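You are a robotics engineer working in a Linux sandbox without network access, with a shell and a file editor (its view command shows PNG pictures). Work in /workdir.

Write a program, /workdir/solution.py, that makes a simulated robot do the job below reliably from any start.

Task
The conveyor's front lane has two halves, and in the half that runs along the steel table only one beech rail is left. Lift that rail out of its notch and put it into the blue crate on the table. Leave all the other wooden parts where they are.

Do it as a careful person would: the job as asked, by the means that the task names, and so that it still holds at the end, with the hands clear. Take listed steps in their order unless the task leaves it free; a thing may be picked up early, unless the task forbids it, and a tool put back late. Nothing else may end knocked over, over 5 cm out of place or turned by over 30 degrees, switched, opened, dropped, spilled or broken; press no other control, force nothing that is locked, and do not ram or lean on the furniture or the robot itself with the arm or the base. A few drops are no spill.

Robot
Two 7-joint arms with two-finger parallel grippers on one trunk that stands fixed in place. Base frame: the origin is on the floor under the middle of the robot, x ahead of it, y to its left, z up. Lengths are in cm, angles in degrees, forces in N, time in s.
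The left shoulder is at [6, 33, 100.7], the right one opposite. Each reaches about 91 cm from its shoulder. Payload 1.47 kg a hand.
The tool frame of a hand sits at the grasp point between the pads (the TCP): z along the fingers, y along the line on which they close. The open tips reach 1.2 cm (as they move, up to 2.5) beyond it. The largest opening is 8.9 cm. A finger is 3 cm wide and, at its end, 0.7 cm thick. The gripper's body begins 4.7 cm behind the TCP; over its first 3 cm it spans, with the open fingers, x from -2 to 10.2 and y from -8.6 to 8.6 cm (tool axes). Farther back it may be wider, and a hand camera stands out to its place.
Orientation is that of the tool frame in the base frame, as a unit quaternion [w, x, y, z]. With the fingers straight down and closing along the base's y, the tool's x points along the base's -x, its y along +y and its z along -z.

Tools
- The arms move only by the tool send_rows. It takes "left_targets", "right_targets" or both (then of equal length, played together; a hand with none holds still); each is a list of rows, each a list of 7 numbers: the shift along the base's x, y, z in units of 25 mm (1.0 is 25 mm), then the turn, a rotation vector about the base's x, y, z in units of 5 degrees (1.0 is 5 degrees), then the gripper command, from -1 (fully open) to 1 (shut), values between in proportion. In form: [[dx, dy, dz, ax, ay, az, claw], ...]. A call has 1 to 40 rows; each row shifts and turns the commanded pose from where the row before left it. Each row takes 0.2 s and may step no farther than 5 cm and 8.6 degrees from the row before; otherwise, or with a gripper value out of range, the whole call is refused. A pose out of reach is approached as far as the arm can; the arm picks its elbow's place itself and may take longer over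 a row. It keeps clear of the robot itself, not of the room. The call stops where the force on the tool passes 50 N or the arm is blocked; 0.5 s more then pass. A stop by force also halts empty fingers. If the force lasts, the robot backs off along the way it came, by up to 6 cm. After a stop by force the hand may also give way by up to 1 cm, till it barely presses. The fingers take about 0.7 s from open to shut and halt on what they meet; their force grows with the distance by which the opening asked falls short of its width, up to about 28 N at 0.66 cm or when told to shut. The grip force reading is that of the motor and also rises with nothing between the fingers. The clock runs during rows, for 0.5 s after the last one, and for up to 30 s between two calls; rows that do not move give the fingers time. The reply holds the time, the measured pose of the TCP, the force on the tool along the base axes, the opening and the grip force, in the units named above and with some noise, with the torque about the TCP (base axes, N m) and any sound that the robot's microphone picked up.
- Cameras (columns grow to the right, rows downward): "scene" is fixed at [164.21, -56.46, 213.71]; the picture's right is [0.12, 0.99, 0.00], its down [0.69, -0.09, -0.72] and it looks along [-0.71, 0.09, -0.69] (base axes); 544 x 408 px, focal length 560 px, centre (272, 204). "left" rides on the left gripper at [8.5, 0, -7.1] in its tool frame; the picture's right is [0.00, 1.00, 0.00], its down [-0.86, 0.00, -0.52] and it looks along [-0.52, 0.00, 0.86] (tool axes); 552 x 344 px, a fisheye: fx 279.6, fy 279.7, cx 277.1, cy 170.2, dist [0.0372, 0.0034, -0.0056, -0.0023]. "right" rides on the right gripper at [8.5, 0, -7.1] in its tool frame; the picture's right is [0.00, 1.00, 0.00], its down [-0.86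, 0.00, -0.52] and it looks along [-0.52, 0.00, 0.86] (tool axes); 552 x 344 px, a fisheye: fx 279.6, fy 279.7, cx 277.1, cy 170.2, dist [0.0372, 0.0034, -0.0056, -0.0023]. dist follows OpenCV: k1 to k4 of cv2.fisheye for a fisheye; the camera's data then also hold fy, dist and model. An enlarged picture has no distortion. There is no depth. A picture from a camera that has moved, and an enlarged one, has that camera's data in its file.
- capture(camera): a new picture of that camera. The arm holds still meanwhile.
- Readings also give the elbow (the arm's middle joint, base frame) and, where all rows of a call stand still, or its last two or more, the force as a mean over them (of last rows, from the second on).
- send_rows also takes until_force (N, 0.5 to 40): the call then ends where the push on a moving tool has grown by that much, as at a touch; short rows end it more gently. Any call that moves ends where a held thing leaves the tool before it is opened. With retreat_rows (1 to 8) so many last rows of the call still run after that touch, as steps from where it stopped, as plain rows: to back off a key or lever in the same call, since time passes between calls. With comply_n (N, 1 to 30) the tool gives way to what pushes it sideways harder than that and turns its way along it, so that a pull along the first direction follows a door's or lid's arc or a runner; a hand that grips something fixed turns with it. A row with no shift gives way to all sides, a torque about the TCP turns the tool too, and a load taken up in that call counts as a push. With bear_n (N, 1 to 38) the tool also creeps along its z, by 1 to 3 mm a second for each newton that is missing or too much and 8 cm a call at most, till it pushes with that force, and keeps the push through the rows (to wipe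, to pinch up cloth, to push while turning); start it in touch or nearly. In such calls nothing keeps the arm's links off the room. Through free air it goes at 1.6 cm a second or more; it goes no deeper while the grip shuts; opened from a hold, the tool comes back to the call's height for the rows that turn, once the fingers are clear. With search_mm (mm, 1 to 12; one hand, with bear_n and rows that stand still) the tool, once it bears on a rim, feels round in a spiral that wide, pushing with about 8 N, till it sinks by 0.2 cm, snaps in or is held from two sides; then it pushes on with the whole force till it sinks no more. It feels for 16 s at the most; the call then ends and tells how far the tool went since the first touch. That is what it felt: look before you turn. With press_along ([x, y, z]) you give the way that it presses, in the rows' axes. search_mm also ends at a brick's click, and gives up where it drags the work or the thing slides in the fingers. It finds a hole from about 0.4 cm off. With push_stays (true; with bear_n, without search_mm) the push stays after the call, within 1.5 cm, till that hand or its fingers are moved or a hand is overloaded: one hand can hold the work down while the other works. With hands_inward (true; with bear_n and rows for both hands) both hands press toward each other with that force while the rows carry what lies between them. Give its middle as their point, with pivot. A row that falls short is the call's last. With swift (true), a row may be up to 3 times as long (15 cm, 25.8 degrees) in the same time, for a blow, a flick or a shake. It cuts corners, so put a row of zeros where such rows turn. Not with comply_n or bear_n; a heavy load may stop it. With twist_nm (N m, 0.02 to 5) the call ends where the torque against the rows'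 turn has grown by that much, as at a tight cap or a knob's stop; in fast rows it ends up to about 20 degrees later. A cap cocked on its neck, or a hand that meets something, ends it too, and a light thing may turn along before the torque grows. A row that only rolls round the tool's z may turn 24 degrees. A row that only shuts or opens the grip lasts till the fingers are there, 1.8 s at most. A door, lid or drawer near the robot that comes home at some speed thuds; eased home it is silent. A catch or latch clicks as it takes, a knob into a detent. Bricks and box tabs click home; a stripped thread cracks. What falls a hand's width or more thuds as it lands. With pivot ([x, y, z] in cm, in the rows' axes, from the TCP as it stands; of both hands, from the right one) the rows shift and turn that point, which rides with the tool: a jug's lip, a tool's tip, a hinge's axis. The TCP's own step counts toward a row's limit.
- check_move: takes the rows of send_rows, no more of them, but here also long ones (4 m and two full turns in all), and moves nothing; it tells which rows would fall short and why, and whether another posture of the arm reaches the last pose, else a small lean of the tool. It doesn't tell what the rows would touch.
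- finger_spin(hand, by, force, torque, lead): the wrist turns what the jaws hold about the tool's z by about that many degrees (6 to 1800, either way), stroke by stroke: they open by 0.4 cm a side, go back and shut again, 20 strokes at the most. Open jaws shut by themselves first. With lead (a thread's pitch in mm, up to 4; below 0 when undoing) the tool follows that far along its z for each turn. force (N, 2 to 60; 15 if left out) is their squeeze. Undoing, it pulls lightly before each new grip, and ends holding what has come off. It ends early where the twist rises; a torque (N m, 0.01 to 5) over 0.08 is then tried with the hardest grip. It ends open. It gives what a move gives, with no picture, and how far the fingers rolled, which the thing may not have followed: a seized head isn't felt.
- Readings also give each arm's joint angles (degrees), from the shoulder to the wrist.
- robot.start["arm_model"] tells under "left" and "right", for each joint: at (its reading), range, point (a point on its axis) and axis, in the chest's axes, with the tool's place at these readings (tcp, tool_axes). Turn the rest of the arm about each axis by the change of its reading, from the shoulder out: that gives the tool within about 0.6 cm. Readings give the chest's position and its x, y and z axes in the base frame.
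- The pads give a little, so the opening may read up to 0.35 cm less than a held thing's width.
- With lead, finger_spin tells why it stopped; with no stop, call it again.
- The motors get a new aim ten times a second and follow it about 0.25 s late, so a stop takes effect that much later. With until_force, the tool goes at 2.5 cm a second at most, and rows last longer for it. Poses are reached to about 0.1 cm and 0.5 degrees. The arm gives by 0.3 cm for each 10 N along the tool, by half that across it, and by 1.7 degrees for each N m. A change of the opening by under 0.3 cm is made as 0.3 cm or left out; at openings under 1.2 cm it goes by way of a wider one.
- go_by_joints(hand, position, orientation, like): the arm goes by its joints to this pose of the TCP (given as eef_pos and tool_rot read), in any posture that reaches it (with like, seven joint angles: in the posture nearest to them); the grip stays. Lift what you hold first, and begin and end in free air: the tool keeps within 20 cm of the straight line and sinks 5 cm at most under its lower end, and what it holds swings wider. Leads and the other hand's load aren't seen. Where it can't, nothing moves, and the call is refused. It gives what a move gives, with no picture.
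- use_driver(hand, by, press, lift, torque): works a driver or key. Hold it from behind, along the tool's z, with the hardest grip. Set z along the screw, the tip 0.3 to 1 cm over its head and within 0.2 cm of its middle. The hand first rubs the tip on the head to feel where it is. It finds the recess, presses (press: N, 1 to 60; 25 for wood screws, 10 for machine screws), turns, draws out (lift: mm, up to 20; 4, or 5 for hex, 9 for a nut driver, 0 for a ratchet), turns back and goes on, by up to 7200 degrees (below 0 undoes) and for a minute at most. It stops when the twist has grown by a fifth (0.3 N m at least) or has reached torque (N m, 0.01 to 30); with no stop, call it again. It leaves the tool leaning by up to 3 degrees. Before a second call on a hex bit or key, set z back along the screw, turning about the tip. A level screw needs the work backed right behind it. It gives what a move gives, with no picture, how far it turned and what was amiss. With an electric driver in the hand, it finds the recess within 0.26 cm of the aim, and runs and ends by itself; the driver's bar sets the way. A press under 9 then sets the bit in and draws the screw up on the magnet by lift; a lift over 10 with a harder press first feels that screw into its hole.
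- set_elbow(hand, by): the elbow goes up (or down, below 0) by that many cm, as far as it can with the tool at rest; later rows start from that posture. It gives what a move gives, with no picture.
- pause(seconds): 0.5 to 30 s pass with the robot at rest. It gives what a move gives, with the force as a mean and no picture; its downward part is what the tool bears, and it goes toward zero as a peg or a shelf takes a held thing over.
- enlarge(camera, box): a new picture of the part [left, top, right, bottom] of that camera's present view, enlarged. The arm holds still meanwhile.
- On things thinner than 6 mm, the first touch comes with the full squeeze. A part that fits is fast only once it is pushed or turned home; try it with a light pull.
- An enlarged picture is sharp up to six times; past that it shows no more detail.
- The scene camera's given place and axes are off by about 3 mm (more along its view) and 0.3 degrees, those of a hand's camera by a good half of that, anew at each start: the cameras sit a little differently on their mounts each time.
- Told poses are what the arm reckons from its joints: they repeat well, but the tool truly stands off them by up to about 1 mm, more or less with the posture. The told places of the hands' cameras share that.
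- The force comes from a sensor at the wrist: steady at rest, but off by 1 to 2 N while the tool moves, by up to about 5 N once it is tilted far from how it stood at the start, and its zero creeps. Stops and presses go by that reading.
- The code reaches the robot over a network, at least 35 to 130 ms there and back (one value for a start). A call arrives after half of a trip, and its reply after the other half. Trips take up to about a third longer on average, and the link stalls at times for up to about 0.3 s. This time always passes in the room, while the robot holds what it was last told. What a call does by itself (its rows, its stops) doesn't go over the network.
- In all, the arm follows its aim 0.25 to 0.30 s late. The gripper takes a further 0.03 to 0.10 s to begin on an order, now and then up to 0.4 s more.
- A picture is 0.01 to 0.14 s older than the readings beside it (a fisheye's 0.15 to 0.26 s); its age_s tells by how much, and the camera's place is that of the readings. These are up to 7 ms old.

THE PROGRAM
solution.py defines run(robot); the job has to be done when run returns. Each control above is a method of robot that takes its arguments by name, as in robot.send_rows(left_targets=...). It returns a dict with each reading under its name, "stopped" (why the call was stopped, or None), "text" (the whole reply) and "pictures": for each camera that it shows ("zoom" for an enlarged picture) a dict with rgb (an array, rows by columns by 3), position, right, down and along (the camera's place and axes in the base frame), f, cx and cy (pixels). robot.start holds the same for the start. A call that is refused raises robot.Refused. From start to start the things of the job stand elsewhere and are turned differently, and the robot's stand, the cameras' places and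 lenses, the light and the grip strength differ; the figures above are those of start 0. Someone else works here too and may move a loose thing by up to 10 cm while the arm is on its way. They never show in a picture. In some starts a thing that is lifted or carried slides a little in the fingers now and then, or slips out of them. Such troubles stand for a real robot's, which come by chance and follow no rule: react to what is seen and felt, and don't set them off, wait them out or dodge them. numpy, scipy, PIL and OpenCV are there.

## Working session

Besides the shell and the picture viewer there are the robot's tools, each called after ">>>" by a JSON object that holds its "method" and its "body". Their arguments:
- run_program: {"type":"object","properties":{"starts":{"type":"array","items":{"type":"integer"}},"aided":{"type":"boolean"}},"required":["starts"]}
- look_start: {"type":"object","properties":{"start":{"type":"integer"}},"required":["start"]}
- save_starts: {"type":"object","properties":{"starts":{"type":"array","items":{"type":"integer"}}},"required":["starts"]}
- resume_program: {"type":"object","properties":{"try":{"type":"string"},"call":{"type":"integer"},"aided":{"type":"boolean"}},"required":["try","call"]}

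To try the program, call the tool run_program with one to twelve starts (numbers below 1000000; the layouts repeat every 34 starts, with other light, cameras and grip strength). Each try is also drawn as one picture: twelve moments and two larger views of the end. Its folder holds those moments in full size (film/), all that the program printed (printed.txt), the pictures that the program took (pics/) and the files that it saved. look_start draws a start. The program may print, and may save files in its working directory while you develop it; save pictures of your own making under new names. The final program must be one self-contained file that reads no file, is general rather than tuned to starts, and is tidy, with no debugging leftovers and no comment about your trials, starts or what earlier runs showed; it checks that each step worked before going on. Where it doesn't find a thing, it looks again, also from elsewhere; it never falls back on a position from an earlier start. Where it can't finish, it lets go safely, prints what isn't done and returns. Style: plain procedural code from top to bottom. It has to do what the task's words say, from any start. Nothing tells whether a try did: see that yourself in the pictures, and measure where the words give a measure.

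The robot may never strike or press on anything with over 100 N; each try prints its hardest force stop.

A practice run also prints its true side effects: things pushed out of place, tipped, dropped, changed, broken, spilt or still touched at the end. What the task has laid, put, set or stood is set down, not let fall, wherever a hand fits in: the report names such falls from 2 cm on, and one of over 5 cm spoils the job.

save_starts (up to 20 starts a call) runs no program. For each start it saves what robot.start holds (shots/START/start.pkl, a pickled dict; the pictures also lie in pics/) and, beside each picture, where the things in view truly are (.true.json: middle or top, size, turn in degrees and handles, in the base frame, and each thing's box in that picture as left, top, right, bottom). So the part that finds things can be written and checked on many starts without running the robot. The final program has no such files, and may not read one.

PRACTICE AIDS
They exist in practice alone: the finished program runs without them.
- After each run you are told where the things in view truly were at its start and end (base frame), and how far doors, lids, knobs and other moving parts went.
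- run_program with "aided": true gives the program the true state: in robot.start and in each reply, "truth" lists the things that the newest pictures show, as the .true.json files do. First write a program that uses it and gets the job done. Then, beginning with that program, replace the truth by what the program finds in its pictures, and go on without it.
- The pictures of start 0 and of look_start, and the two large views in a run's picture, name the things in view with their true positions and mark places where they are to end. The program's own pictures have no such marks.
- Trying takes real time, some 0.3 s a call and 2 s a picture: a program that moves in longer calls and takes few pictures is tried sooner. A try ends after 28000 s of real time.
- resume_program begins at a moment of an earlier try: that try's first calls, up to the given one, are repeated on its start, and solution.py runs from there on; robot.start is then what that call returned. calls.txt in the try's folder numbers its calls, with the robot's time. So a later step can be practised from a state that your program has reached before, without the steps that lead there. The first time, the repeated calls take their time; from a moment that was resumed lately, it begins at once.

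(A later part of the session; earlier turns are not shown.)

View /workdir/pics/m1.png

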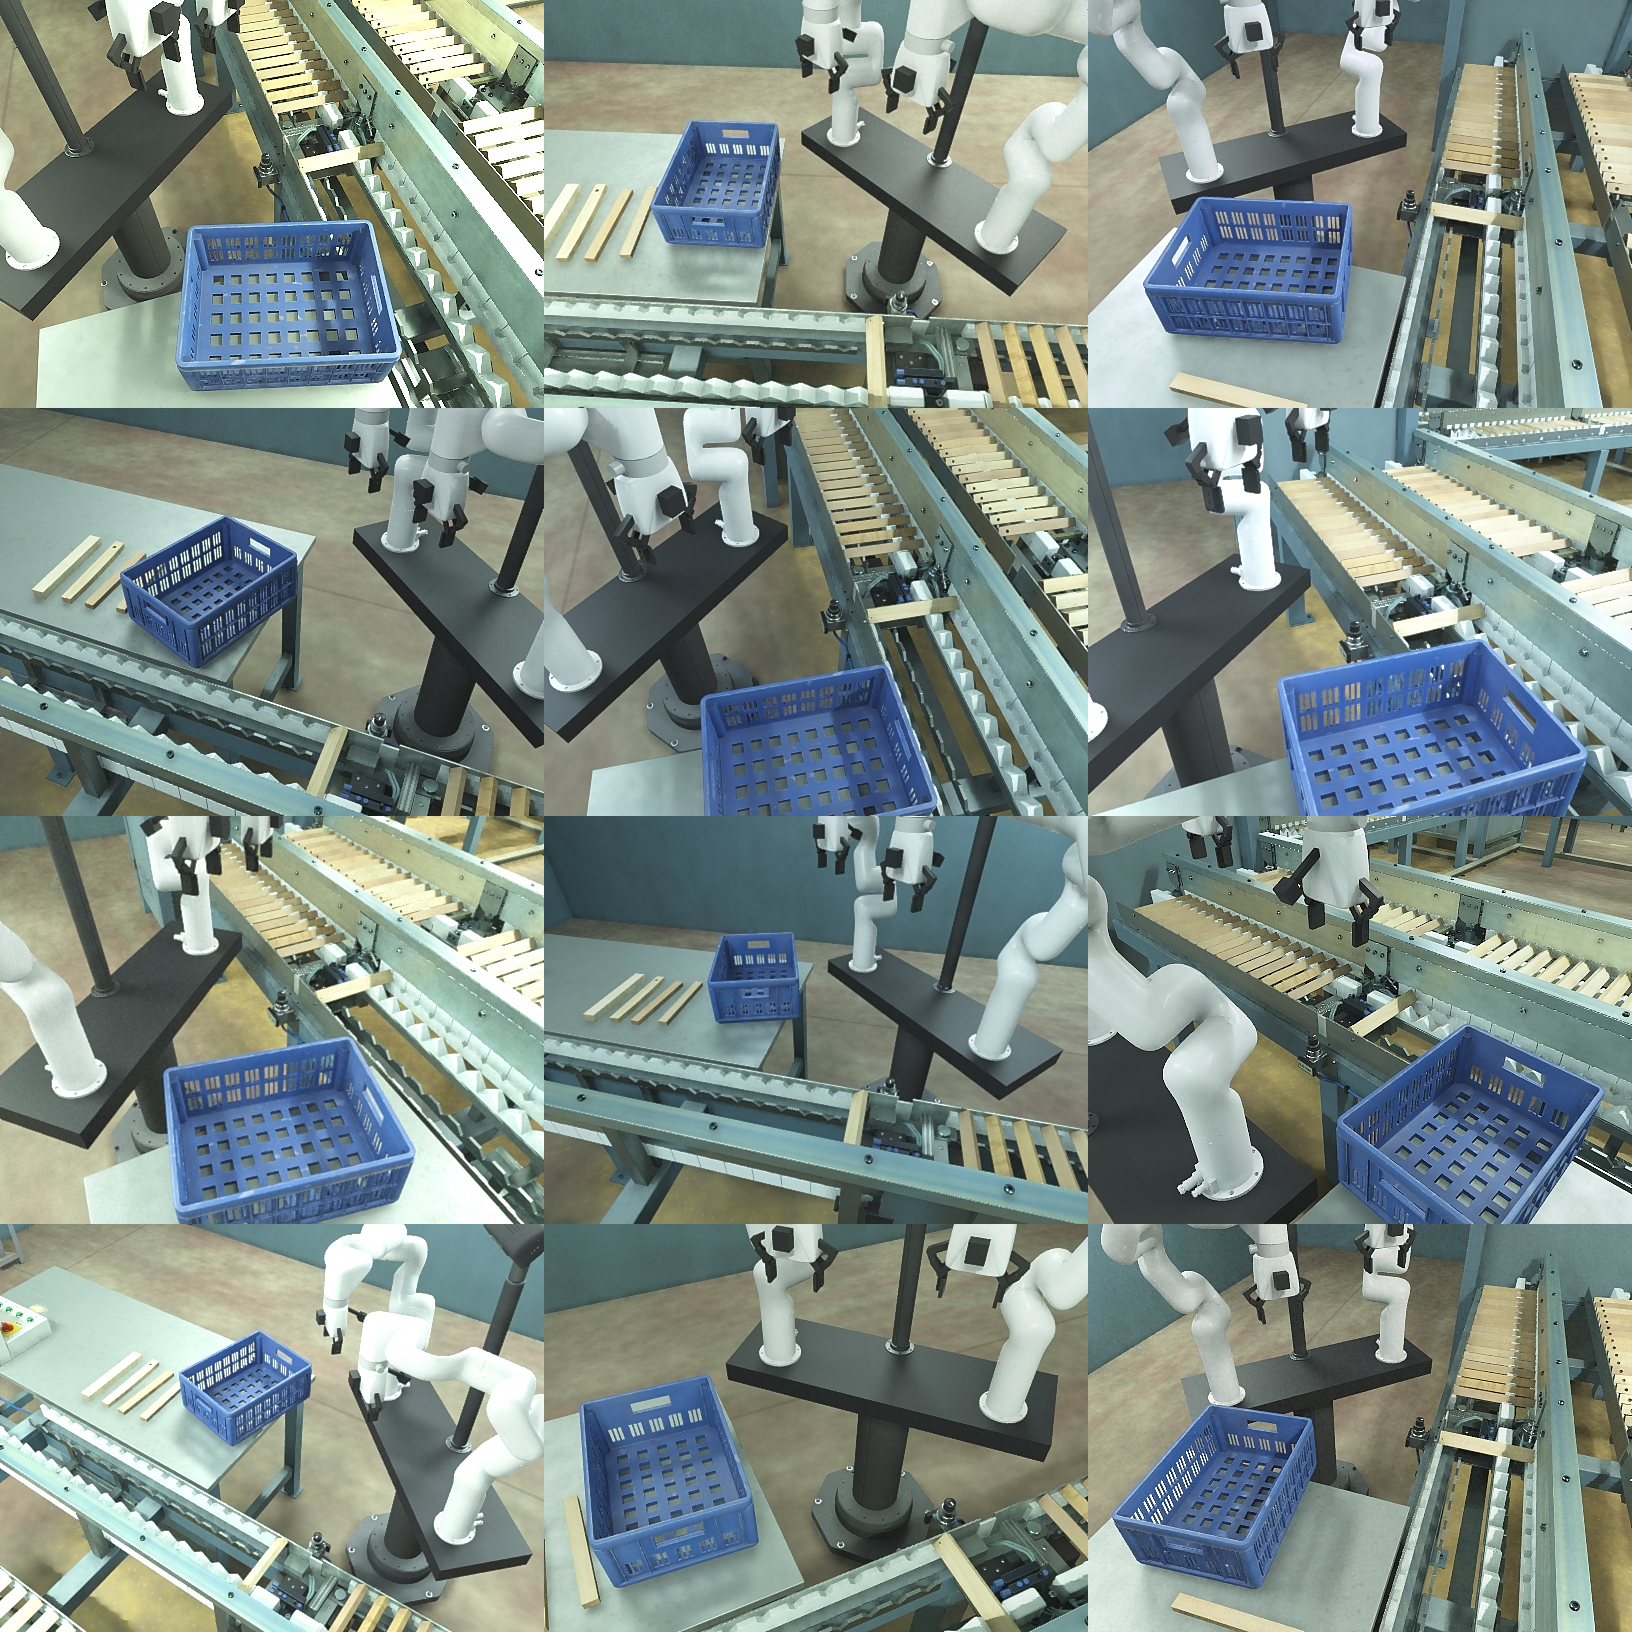

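View /workdir/pics/m2.png

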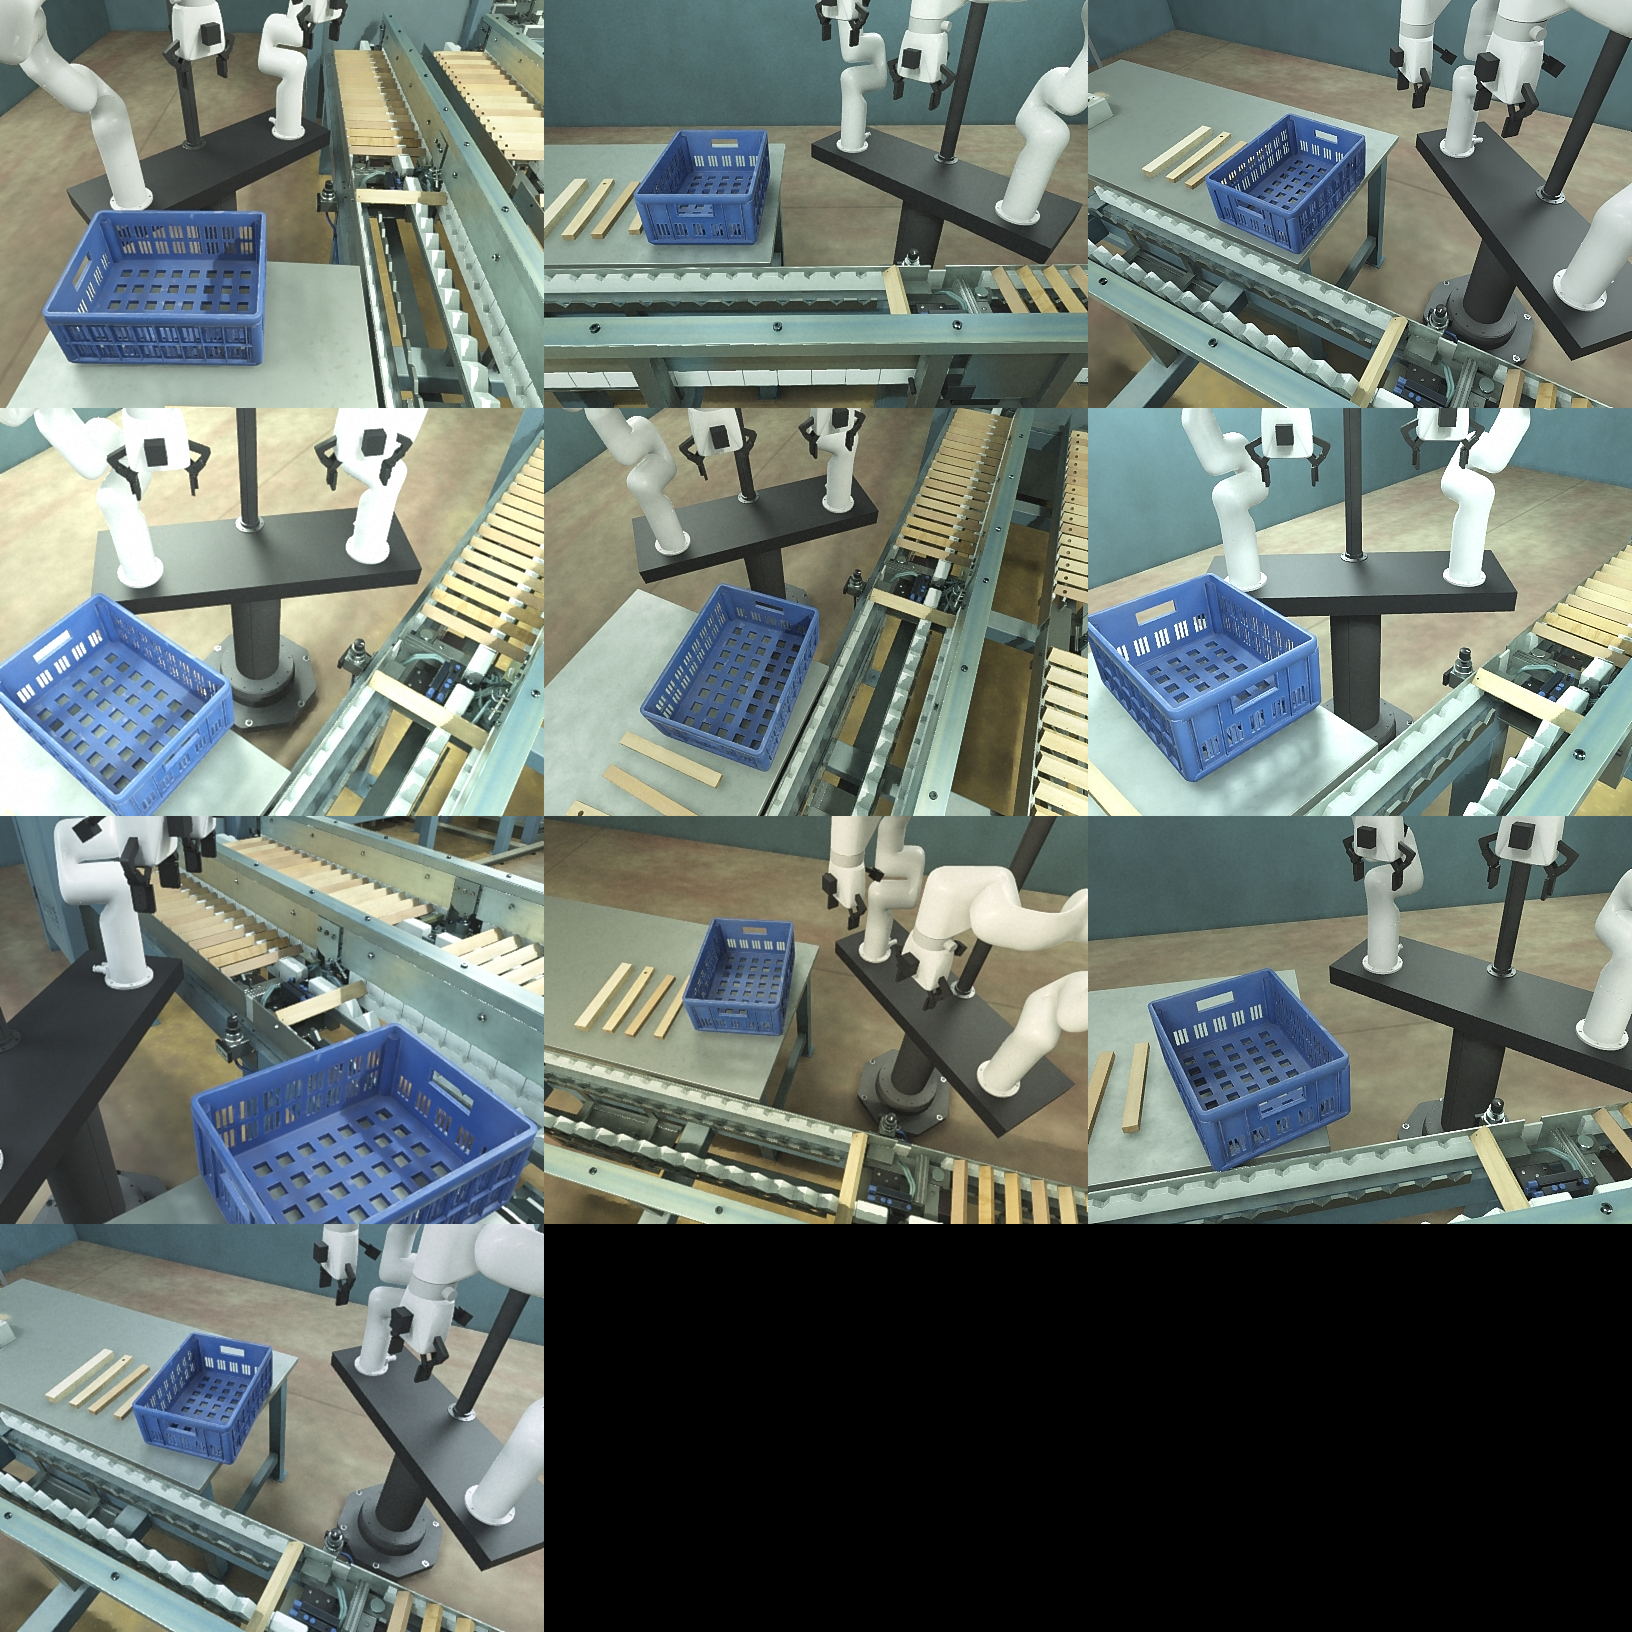

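```bash
cd /workdir; python3 - <<'E'
from PIL import Image
W=Image.new('RGB',(552*3,344*4))
for i,s in enumerate([1,4,9,20,27,30]):
    W.paste(Image.open(f'/workdir/shots/{s}/pics/000_left.png'),(552*(i%3),344*(2*(i//3))))
    W.paste(Image.open(f'/workdir/shots/{s}/pics/000_right.png'),(552*(i%3),344*(2*(i//3)+1)))
W.save(f'/workdir/pics/h.png')
E
python3 - <<'E'
import json,glob
names={}
for f in glob.glob('/workdir/shots/*/pics/*.true.json'):
    for t in json.load(open(f))['things']:
        names.setdefault(t['name'],(f,t))
for k,v in names.items(): print(k,v)
E
```

```text
short beech rail ('/workdir/shots/3/pics/000_scene.true.json', {'name': 'short beech rail', 'centre': [62.4, 35.9, 72.8], 'size': [28.0, 4.2, 1.8], 'yaw': 45.0, 'tilt': 45, 'foot_top_z': [70.7, 74.9], 'box': [317, 281, 346, 341]})
good crate ('/workdir/shots/3/pics/000_scene.true.json', {'name': 'good crate', 'top': [71.3, -19.4, 75.2], 'size': [36.2, 26.2], 'yaw': -128.0})
pressure knob ('/workdir/shots/25/pics/000_scene.true.json', {'name': 'pressure knob', 'centre': [41.1, 19.0, 70.5], 'handles': [[41.1, 19.0, 71.0]], 'moves': 'turns', 'axis': [0.0, 0.0, -1.0], 'pivot': [41.1, 19.0, 66.7], 'now': 1440.0, 'shut_open': [0.0, 1440.0], 'box': [363, 249, 375, 263]})
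blue crate ('/workdir/shots/29/pics/000_scene.true.json', {'name': 'blue crate', 'centre': [57.9, -32.6, 82.5], 'size': [40.0, 30.0, 17.0], 'yaw': 42.0, 'tilt': 0, 'foot_top_z': [74.0, 91.0], 'handles': [[43.5, -45.7, 89.5], [72.4, -19.5, 89.5]], 'box': [0, 165, 234, 374]})
```

View /workdir/pics/h.png

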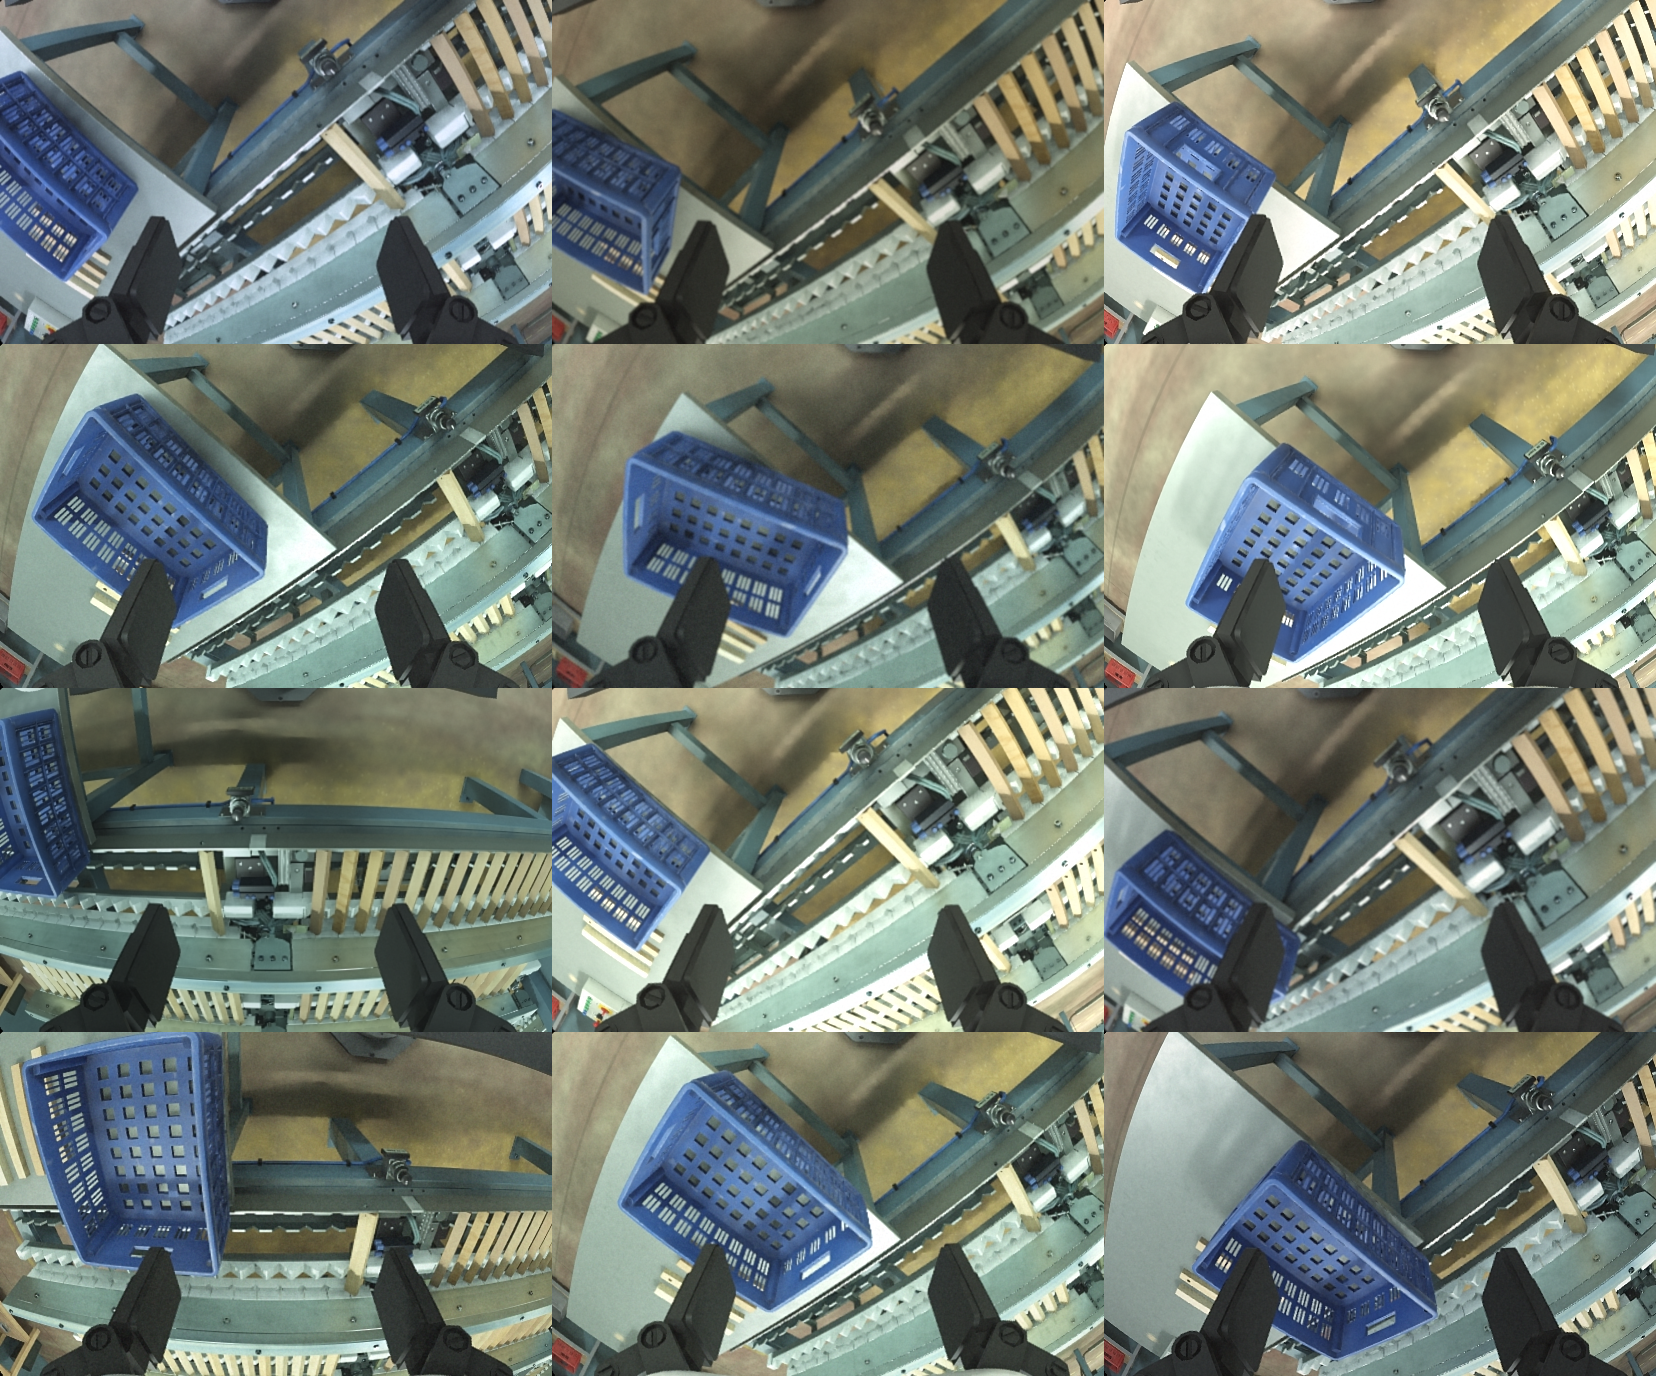

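```bash
cd /workdir; cat > devlib.py <<'E'
import numpy as np, cv2, pickle
from scipy.spatial.transform import Rotation as Rot

def q2R(q): return Rot.from_quat([q[1],q[2],q[3],q[0]]).as_matrix()
def R2q(R):
    q=Rot.from_matrix(R).as_quat(); return [float(q[3]),float(q[0]),float(q[1]),float(q[2])]
def rot(axis,deg):
    a=np.array(axis,float); return Rot.from_rotvec(a/np.linalg.norm(a)*np.radians(deg)).as_matrix()
DOWN=np.diag([-1.,1,-1])
def pose(st,h): return np.array(st[h+'_eef_pos'],float), q2R(st[h+'_tool_rot'])
def rows_to(p0,R0,p1,R1,claw,step=3.0,turn=7.0):
    d=np.array(p1)-p0; rv=np.degrees(Rot.from_matrix(R1@R0.T).as_rotvec())
    n=int(max(1,np.ceil(np.linalg.norm(d)/step),np.ceil(np.linalg.norm(rv)/turn)))
    return [[*map(float,d/n/2.5),*map(float,rv/n/5),float(claw)] for _ in range(n)]
def move(robot,st,h,p,R,claw,step=3.0,turn=7.0,**kw):
    p0,R0=pose(st,h)
    rows=rows_to(p0,R0,p,R,claw,step,turn)
    for i in range(0,len(rows),40):
        st=robot.send_rows(**{h+'_targets':rows[i:i+40]},**kw)
    p2,R2=pose(st,h)
    print('move',h,np.round(p,1),'err',np.round(p2-p,2),round(np.degrees(Rot.from_matrix(R2@R.T).magnitude()),1),'stop',st['stopped'],'F',st[h+'_contact_force'],'gap',st[h+'_finger_gap'],st[h+'_grasp_force'],'q',st[h+'_joint angles'],'t',st['time'])
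    return st
def truth(st,name):
    for t in st['truth']['things'] if isinstance(st['truth'],dict) else st['truth']:
        if t['name']==name: return t
E
cat devlib.py > solution.py; cat >> solution.py <<'E'
def run(robot):
    st=robot.start
    print(st['truth'])
    r=truth(st,'short beech rail'); c=np.array(r['centre']); Z=rot([0,0,1],r['yaw'])
    u,v,w=Z.T
    h='left'
    R=Z@DOWN
    for i,(off,RR) in enumerate([([-4,0,25],R),([-4,0,14],R),([-4,-14,16],rot(u,40)@R),([-4,14,16],rot(u,-40)@R),([-12,0,16],rot(v,-35)@R)]):
        st=move(robot,st,h,c+Z@off,RR,-1)
        if i==0: print(st['text']); print(st.keys(), st['pictures'].keys())
        s=robot.capture(camera=h)
        s=robot.enlarge(camera=h,box=[140,40,416,212])
        if i==0: print(s['text']); print({k:v for k,v in s['pictures']['zoom'].items() if k!='rgb'},s['pictures']['zoom']['rgb'].shape)
    print(robot.check_move(left_targets=[[0,-10,0,0,0,0,-1],[0,-10,0,0,0,0,-1],[0,-10,0,0,0,0,-1]]))
    st=move(robot,st,h,c+Z@[-25,0,35],R,-1)
    robot.enlarge(camera='scene',box=[320,280,500,408])
E
```

```text
(no output)
```

>>> {"method": "run_program", "body": {"starts": [1], "aided": true}}

```text
start 1: the program ran to its end; ended at 17 s after 18 calls; force stops 0; side effects: none; picture: runs/004_start1/film.png
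truly, at the start (base frame, cm): short beech rail middle [58.9, 32.4, 72.8], turned 45.0 degrees; good crate top [56.1, -41.8, 75.2], turned -140.0 degrees
truly, at the end (base frame, cm): short beech rail middle [58.9, 32.4, 72.8], turned 45.0 degrees; good crate top [56.1, -41.8, 75.2], turned -140.0 degrees; pressure knob middle [37.6, 22.5, 70.5], turned to 1440.0 degrees (shut 0.0, open 1440.0)
truly, parts that move: pressure knob turns from 0 (shut) to 1440 (open) degrees: 1440 at the start, 1440 to 1440 on the way, 1440 at the end
t_ft_torque', 'right_finger_gap', 'right_grasp_force', 'right_joint angles', 'right_elbow', "left joints allow a turn about the tool's z of", 'chest position', 'chest axes', 'truth', 'pictures']) dict_keys([])
1.72 times; it has an f, cx and cy of its own
{'position': array([ 49.96,  23.55, 104.83]), 'right': array([-7.040e-01,  7.102e-01,  5.000e-04]), 'down': array([0.6064, 0.6007, 0.521 ]), 'along': array([ 0.3697,  0.3671, -0.8535]), 'f': 481.4, 'cx': 273.7, 'cy': 367.0, 'age_s': 0.215} (552, 552, 3)
move left [56.1 29.6 86.8] err [-0.07 -0.03 -0.03] 0.3 stop None F [-0.2, 0.0, 0.5] gap 8.89 0.1 q [45.7, 17.6, -44.3, 117.9, 16.2, 50.5, -142.8] t 4.9
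move left [66.  19.7 88.8] err [-1.95  1.92 -0.22] 8.6 stop None F [-0.8, -1.2, 2.7] gap 8.89 0.1 q [28.1, 65.6, -34.8, 34.4, 12.2, 110.5, -128.5] t 6.8
move left [46.2 39.5 88.8] err [-0.03  0.16 -0.16] 0.6 stop None F [-0.1, -0.1, 0.0] gap 8.89 0.0 q [46.7, -31.8, -70.5, 153.6, 17.6, 24.0, -174.8] t 10.8
move left [50.4 23.9 88.8] err [-0.08  0.16  0.  ] 0.4 stop None F [0.1, 0.3, 0.6] gap 8.89 0.1 q [2.5, -2.7, 19.4, 139.9, -52.7, 40.2, -72.2] t 14.1
{'stopped': None, 'text': 'left hand would fall short: row 2, 3 (row 2: the arm is stretched; short by 6.0 cm and 0.0 degrees; no clear posture reaches the last pose from here)', 'left hand would fall short': 'row 2, 3 (row 2: the arm is stretched; short by 6.0 cm and 0.0 degrees; no clear posture reaches the last pose from here)', 'truth': [{'name': 'short beech rail', 'centre': [58.9, 32.4, 72.8], 'size': [28.0, 4.2, 1.8], 'yaw': 45.0, 'tilt': 45, 'foot_top_z': [70.7, 74.9]}, {'name': 'good crate', 'top': [56.1, -41.8, 75.2], 'size': [36.2, 26.2], 'yaw': -140.0}, {'name': 'pressure knob', 'centre': [37.6, 22.5, 70.5], 'handles': [[37.6, 22.5, 71.0]], 'moves': 'turns', 'axis': [0.0, 0.0, -1.0], 'pivot': [37.6, 22.5, 66.7], 'now': 1440.0, 'shut_open': [0.0, 1440.0]}, {'name': 'thin beech stretcher', 'centre': [39.0, 52.3, 72.5], 'size': [28.0, 3.2, 1.9], 'yaw': 45.0, 'tilt': 45, 'foot_top_z': [70.7, 74.3]}, {'name': 'white plastic chip', 'centre': [52.7, 56.0, 73.8], 'size': [3.0, 0.8, 2.0], 'yaw': -33.0, 'tilt': 0, 'foot_top_z': [72.8, 74.8]}, {'name': 'stained beech stretcher', 'centre': [34.1, 57.0, 72.5], 'size': [28.0, 3.2, 1.9], 'yaw': 45.0, 'tilt': 45, 'foot_top_z': [70.7, 74.3]}], 'pictures': {}}
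move left [ 41.2  14.7 107.8] err [-0.06 -0.01 -0.04] 0.4 stop None F [0.1, -0.1, -0.3] gap 8.89 0.0 q [13.5, -16.2, 12.0, 115.1, 3.2, 81.0, -110.8] t 16.8
```

```bash
cd /workdir; cat runs/004_start1/printed.txt | cut -c1-600; ls runs/004_start1 runs/004_start1/pics; cat runs/004_start1/calls.txt | cut -c1-200
```

```text
[{'name': 'short beech rail', 'centre': [58.9, 32.4, 72.8], 'size': [28.0, 4.2, 1.8], 'yaw': 45.0, 'tilt': 45, 'foot_top_z': [70.7, 74.9]}, {'name': 'good crate', 'top': [56.1, -41.8, 75.2], 'size': [36.2, 26.2], 'yaw': -140.0}]
move left [56.1 29.6 97.8] err [ 0.02  0.02 -0.02] 0.2 stop None F [0.0, 0.0, 0.1] gap 8.89 0.1 q [48.2, 8.2, -46.8, 108.2, 6.4, 66.3, -135.9] t 3.0
time: 3.0
left_eef_pos: [56.09, 29.59, 97.78]
left_tool_rot: [0.001, -0.382, 0.924, 0.001]
left_contact_force: [0.0, 0.0, 0.1]
left_ft_torque: [-0.01, 0.0, 0.01]
left_finger_gap: 8.89
left_grasp_force: 0.1
left_joint angles: [48.2, 8.2, -46.8, 108.2, 6.4, 66.3, -135.9]
left_elbow: [14.01, 29.81, 129.2]
right_eef_pos: [35.65, -16.17, 120.51]
right_tool_rot: [0.0, -0.001, 1.0, 0.001]
right_contact_force: [-0.2, -0.3, 0.1]
right_ft_torque: [0.06, -0.03, -0.01]
right_finger_gap: 8.89
right_grasp_force: 0.0
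right_joint angles: [71.1, -24.2, -28.1, 97.0, -11.5, 104.4, -137.8]
right_elbow: [5.78, -41.21, 129.31]
left joints allow a turn about the tool's z of: [40.0, -340.0]
chest position: [-0.0, -0.02, 100.69]
chest axes: [[1.0, 0.0, 0.0], [0.0, 1.0, 0.0], [0.0, 0.0, 1.0]]
dict_keys(['stopped', 'text', 'time', 'left_eef_pos', 'left_tool_rot', 'left_contact_force', 'left_ft_torque', 'left_finger_gap', 'left_grasp_force', 'left_joint angles', 'left_elbow', 'right_eef_pos', 'right_tool_rot', 'right_contact_force', 'right_ft_torque', 'right_finger_gap', 'right_grasp_force', 'right_joint angles', 'right_elbow', "left joints allow a turn about the tool's z of", 'chest position', 'chest axes', 'truth', 'pictures']) dict_keys([])
1.72 times; it has an f, cx and cy of its own
{'position': array([ 49.96,  23.55, 104.83]), 'right': array([-7.040e-01,  7.102e-01,  5.000e-04]), 'down': array([0.6064, 0.6007, 0.521 ]), 'along': array([ 0.3697,  0.3671, -0.8535]), 'f': 481.4, 'cx': 273.7, 'cy': 367.0, 'age_s': 0.215} (552, 552, 3)
move left [56.1 29.6 86.8] err [-0.07 -0.03 -0.03] 0.3 stop None F [-0.2, 0.0, 0.5] gap 8.89 0.1 q [45.7, 17.6, -44.3, 117.9, 16.2, 50.5, -142.8] t 4.9
move left [66.  19.7 88.8] err [-1.95  1.92 -0.22] 8.6 stop None F [-0.8, -1.2, 2.7] gap 8.89 0.1 q [28.1, 65.6, -34.8, 34.4, 12.2, 110.5, -128.5] t 6.8
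move left [46.2 39.5 88.8] err [-0.03  0.16 -0.16] 0.6 stop None F [-0.1, -0.1, 0.0] gap 8.89 0.0 q [46.7, -31.8, -70.5, 153.6, 17.6, 24.0, -174.8] t 10.8
move left [50.4 23.9 88.8] err [-0.08  0.16  0.  ] 0.4 stop None F [0.1, 0.3, 0.6] gap 8.89 0.1 q [2.5, -2.7, 19.4, 139.9, -52.7, 40.2, -72.2] t 14.1
{'stopped': None, 'text': 'left hand would fall short: row 2, 3 (row 2: the arm is stretched; short by 6.0 cm and 0.0 degrees; no clear posture reaches the last pose from here)', 'left hand would fall short': 'row 2, 3 (row 2: the arm is stretched; short by 6.0 cm and 0.0 degrees; no clear posture reaches the last pose from here)', 'truth': [{'name': 'short beech rail', 'centre': [58.9, 32.4, 72.8], 'size': [28.0, 4.2, 1.8], 'yaw': 45.0, 'tilt': 45, 'foot_top_z': [70.7, 74.9]}, {'name': 'good crate', 'top': [56.1, -41.8, 75.2], 'size': [36.2, 26.2], 'yaw': -140.0}, {'name': 'pressure knob', 'c
move left [ 41.2  14.7 107.8] err [-0.06 -0.01 -0.04] 0.4 stop None F [0.1, -0.1, -0.3] gap 8.89 0.0 q [13.5, -16.2, 12.0, 115.1, 3.2, 81.0, -110.8] t 16.8
runs/004_start1:
calls.txt
film
film.png
pics
printed.txt
solution.py

runs/004_start1/pics:
000_left.json
000_left.png
000_right.json
000_right.png
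000_scene.json
000_scene.png
002_left.json
002_left.png
003_zoom.json
003_zoom.png
005_left.json
005_left.png
007_zoom.json
007_zoom.png
009_left.json
009_left.png
010_zoom.json
010_zoom.png
013_left.json
013_left.png
014_zoom.json
014_zoom.png
016_left.json
016_left.png
017_zoom.json
017_zoom.png
021_zoom.json
021_zoom.png
1 3.0 s send_rows
2 3.1 s capture
3 3.3 s enlarge
4 4.9 s send_rows
5 5.0 s capture
6 5.2 s enlarge
7 6.8 s send_rows
8 7.0 s capture
9 7.1 s enlarge
10 10.8 s send_rows
11 10.9 s capture
12 11.1 s enlarge
13 14.1 s send_rows
14 14.2 s capture
15 14.4 s enlarge
16 14.5 s check_move
17 16.8 s send_rows
18 16.9 s enlarge
```

View /workdir/runs/004_start1/film.png

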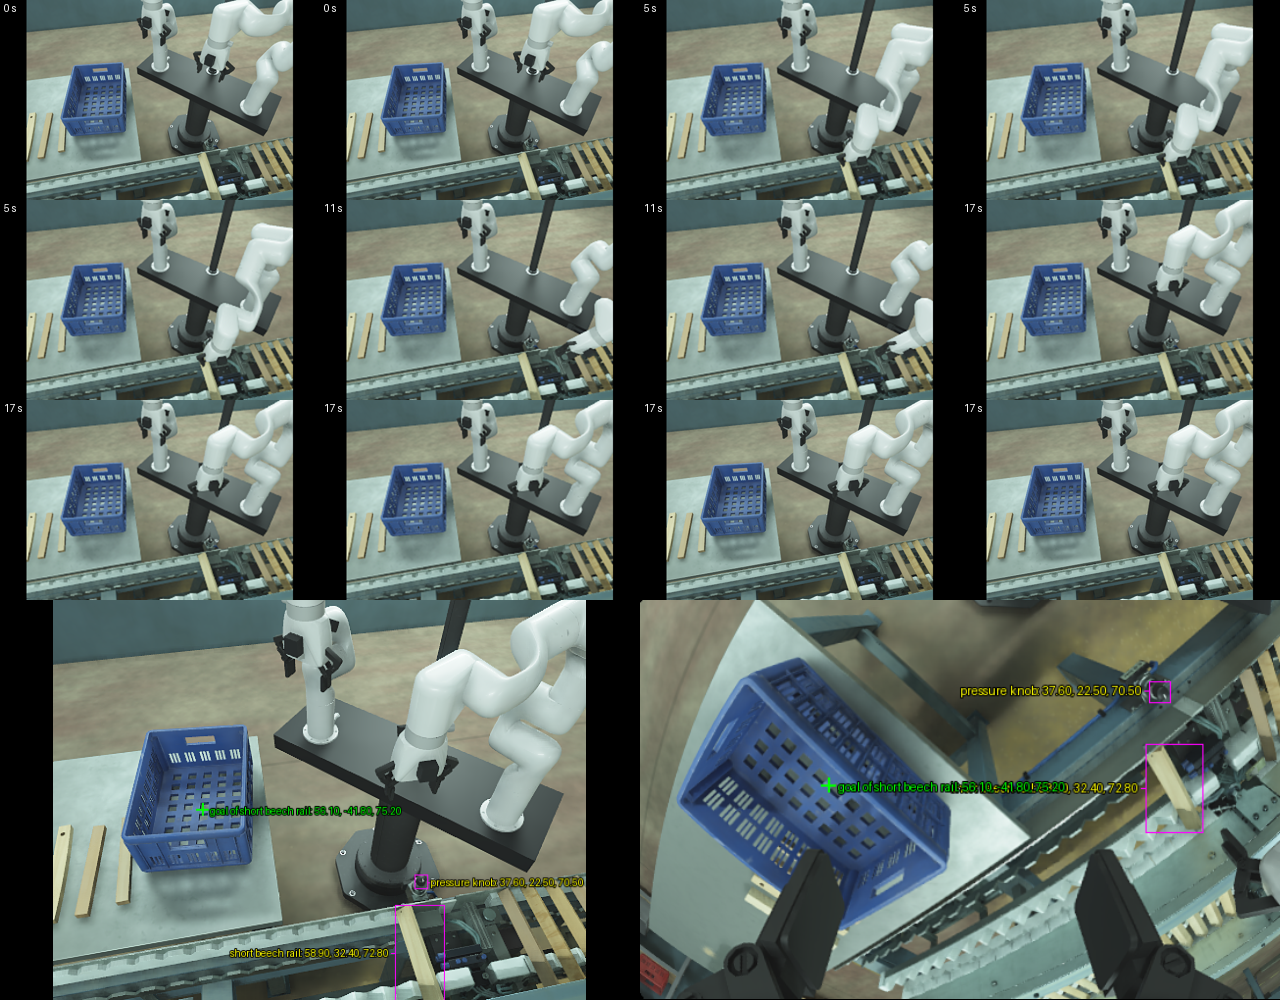

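```bash
cd /workdir; python3 - <<'E'
from PIL import Image
d='/workdir/runs/004_start1/pics/'
W=Image.new('RGB',(1104*2,688*2))
for i,s in enumerate(['005','009','013','016']):
    W.paste(Image.open(d+s+'_left.png').resize((1104,688),Image.LANCZOS),(1104*(i%2),688*(i//2)))
W.resize((1840,1146),Image.LANCZOS).save('/workdir/pics/a.png')
W=Image.new('RGB',(552*3,552*2))
for i,s in enumerate(['003','007','010','014','017','021']):
    W.paste(Image.open(d+s+'_zoom.png'),(552*(i%3),552*(i//3)))
W.save('/workdir/pics/b.png')
E
```

```text
(no output)
```

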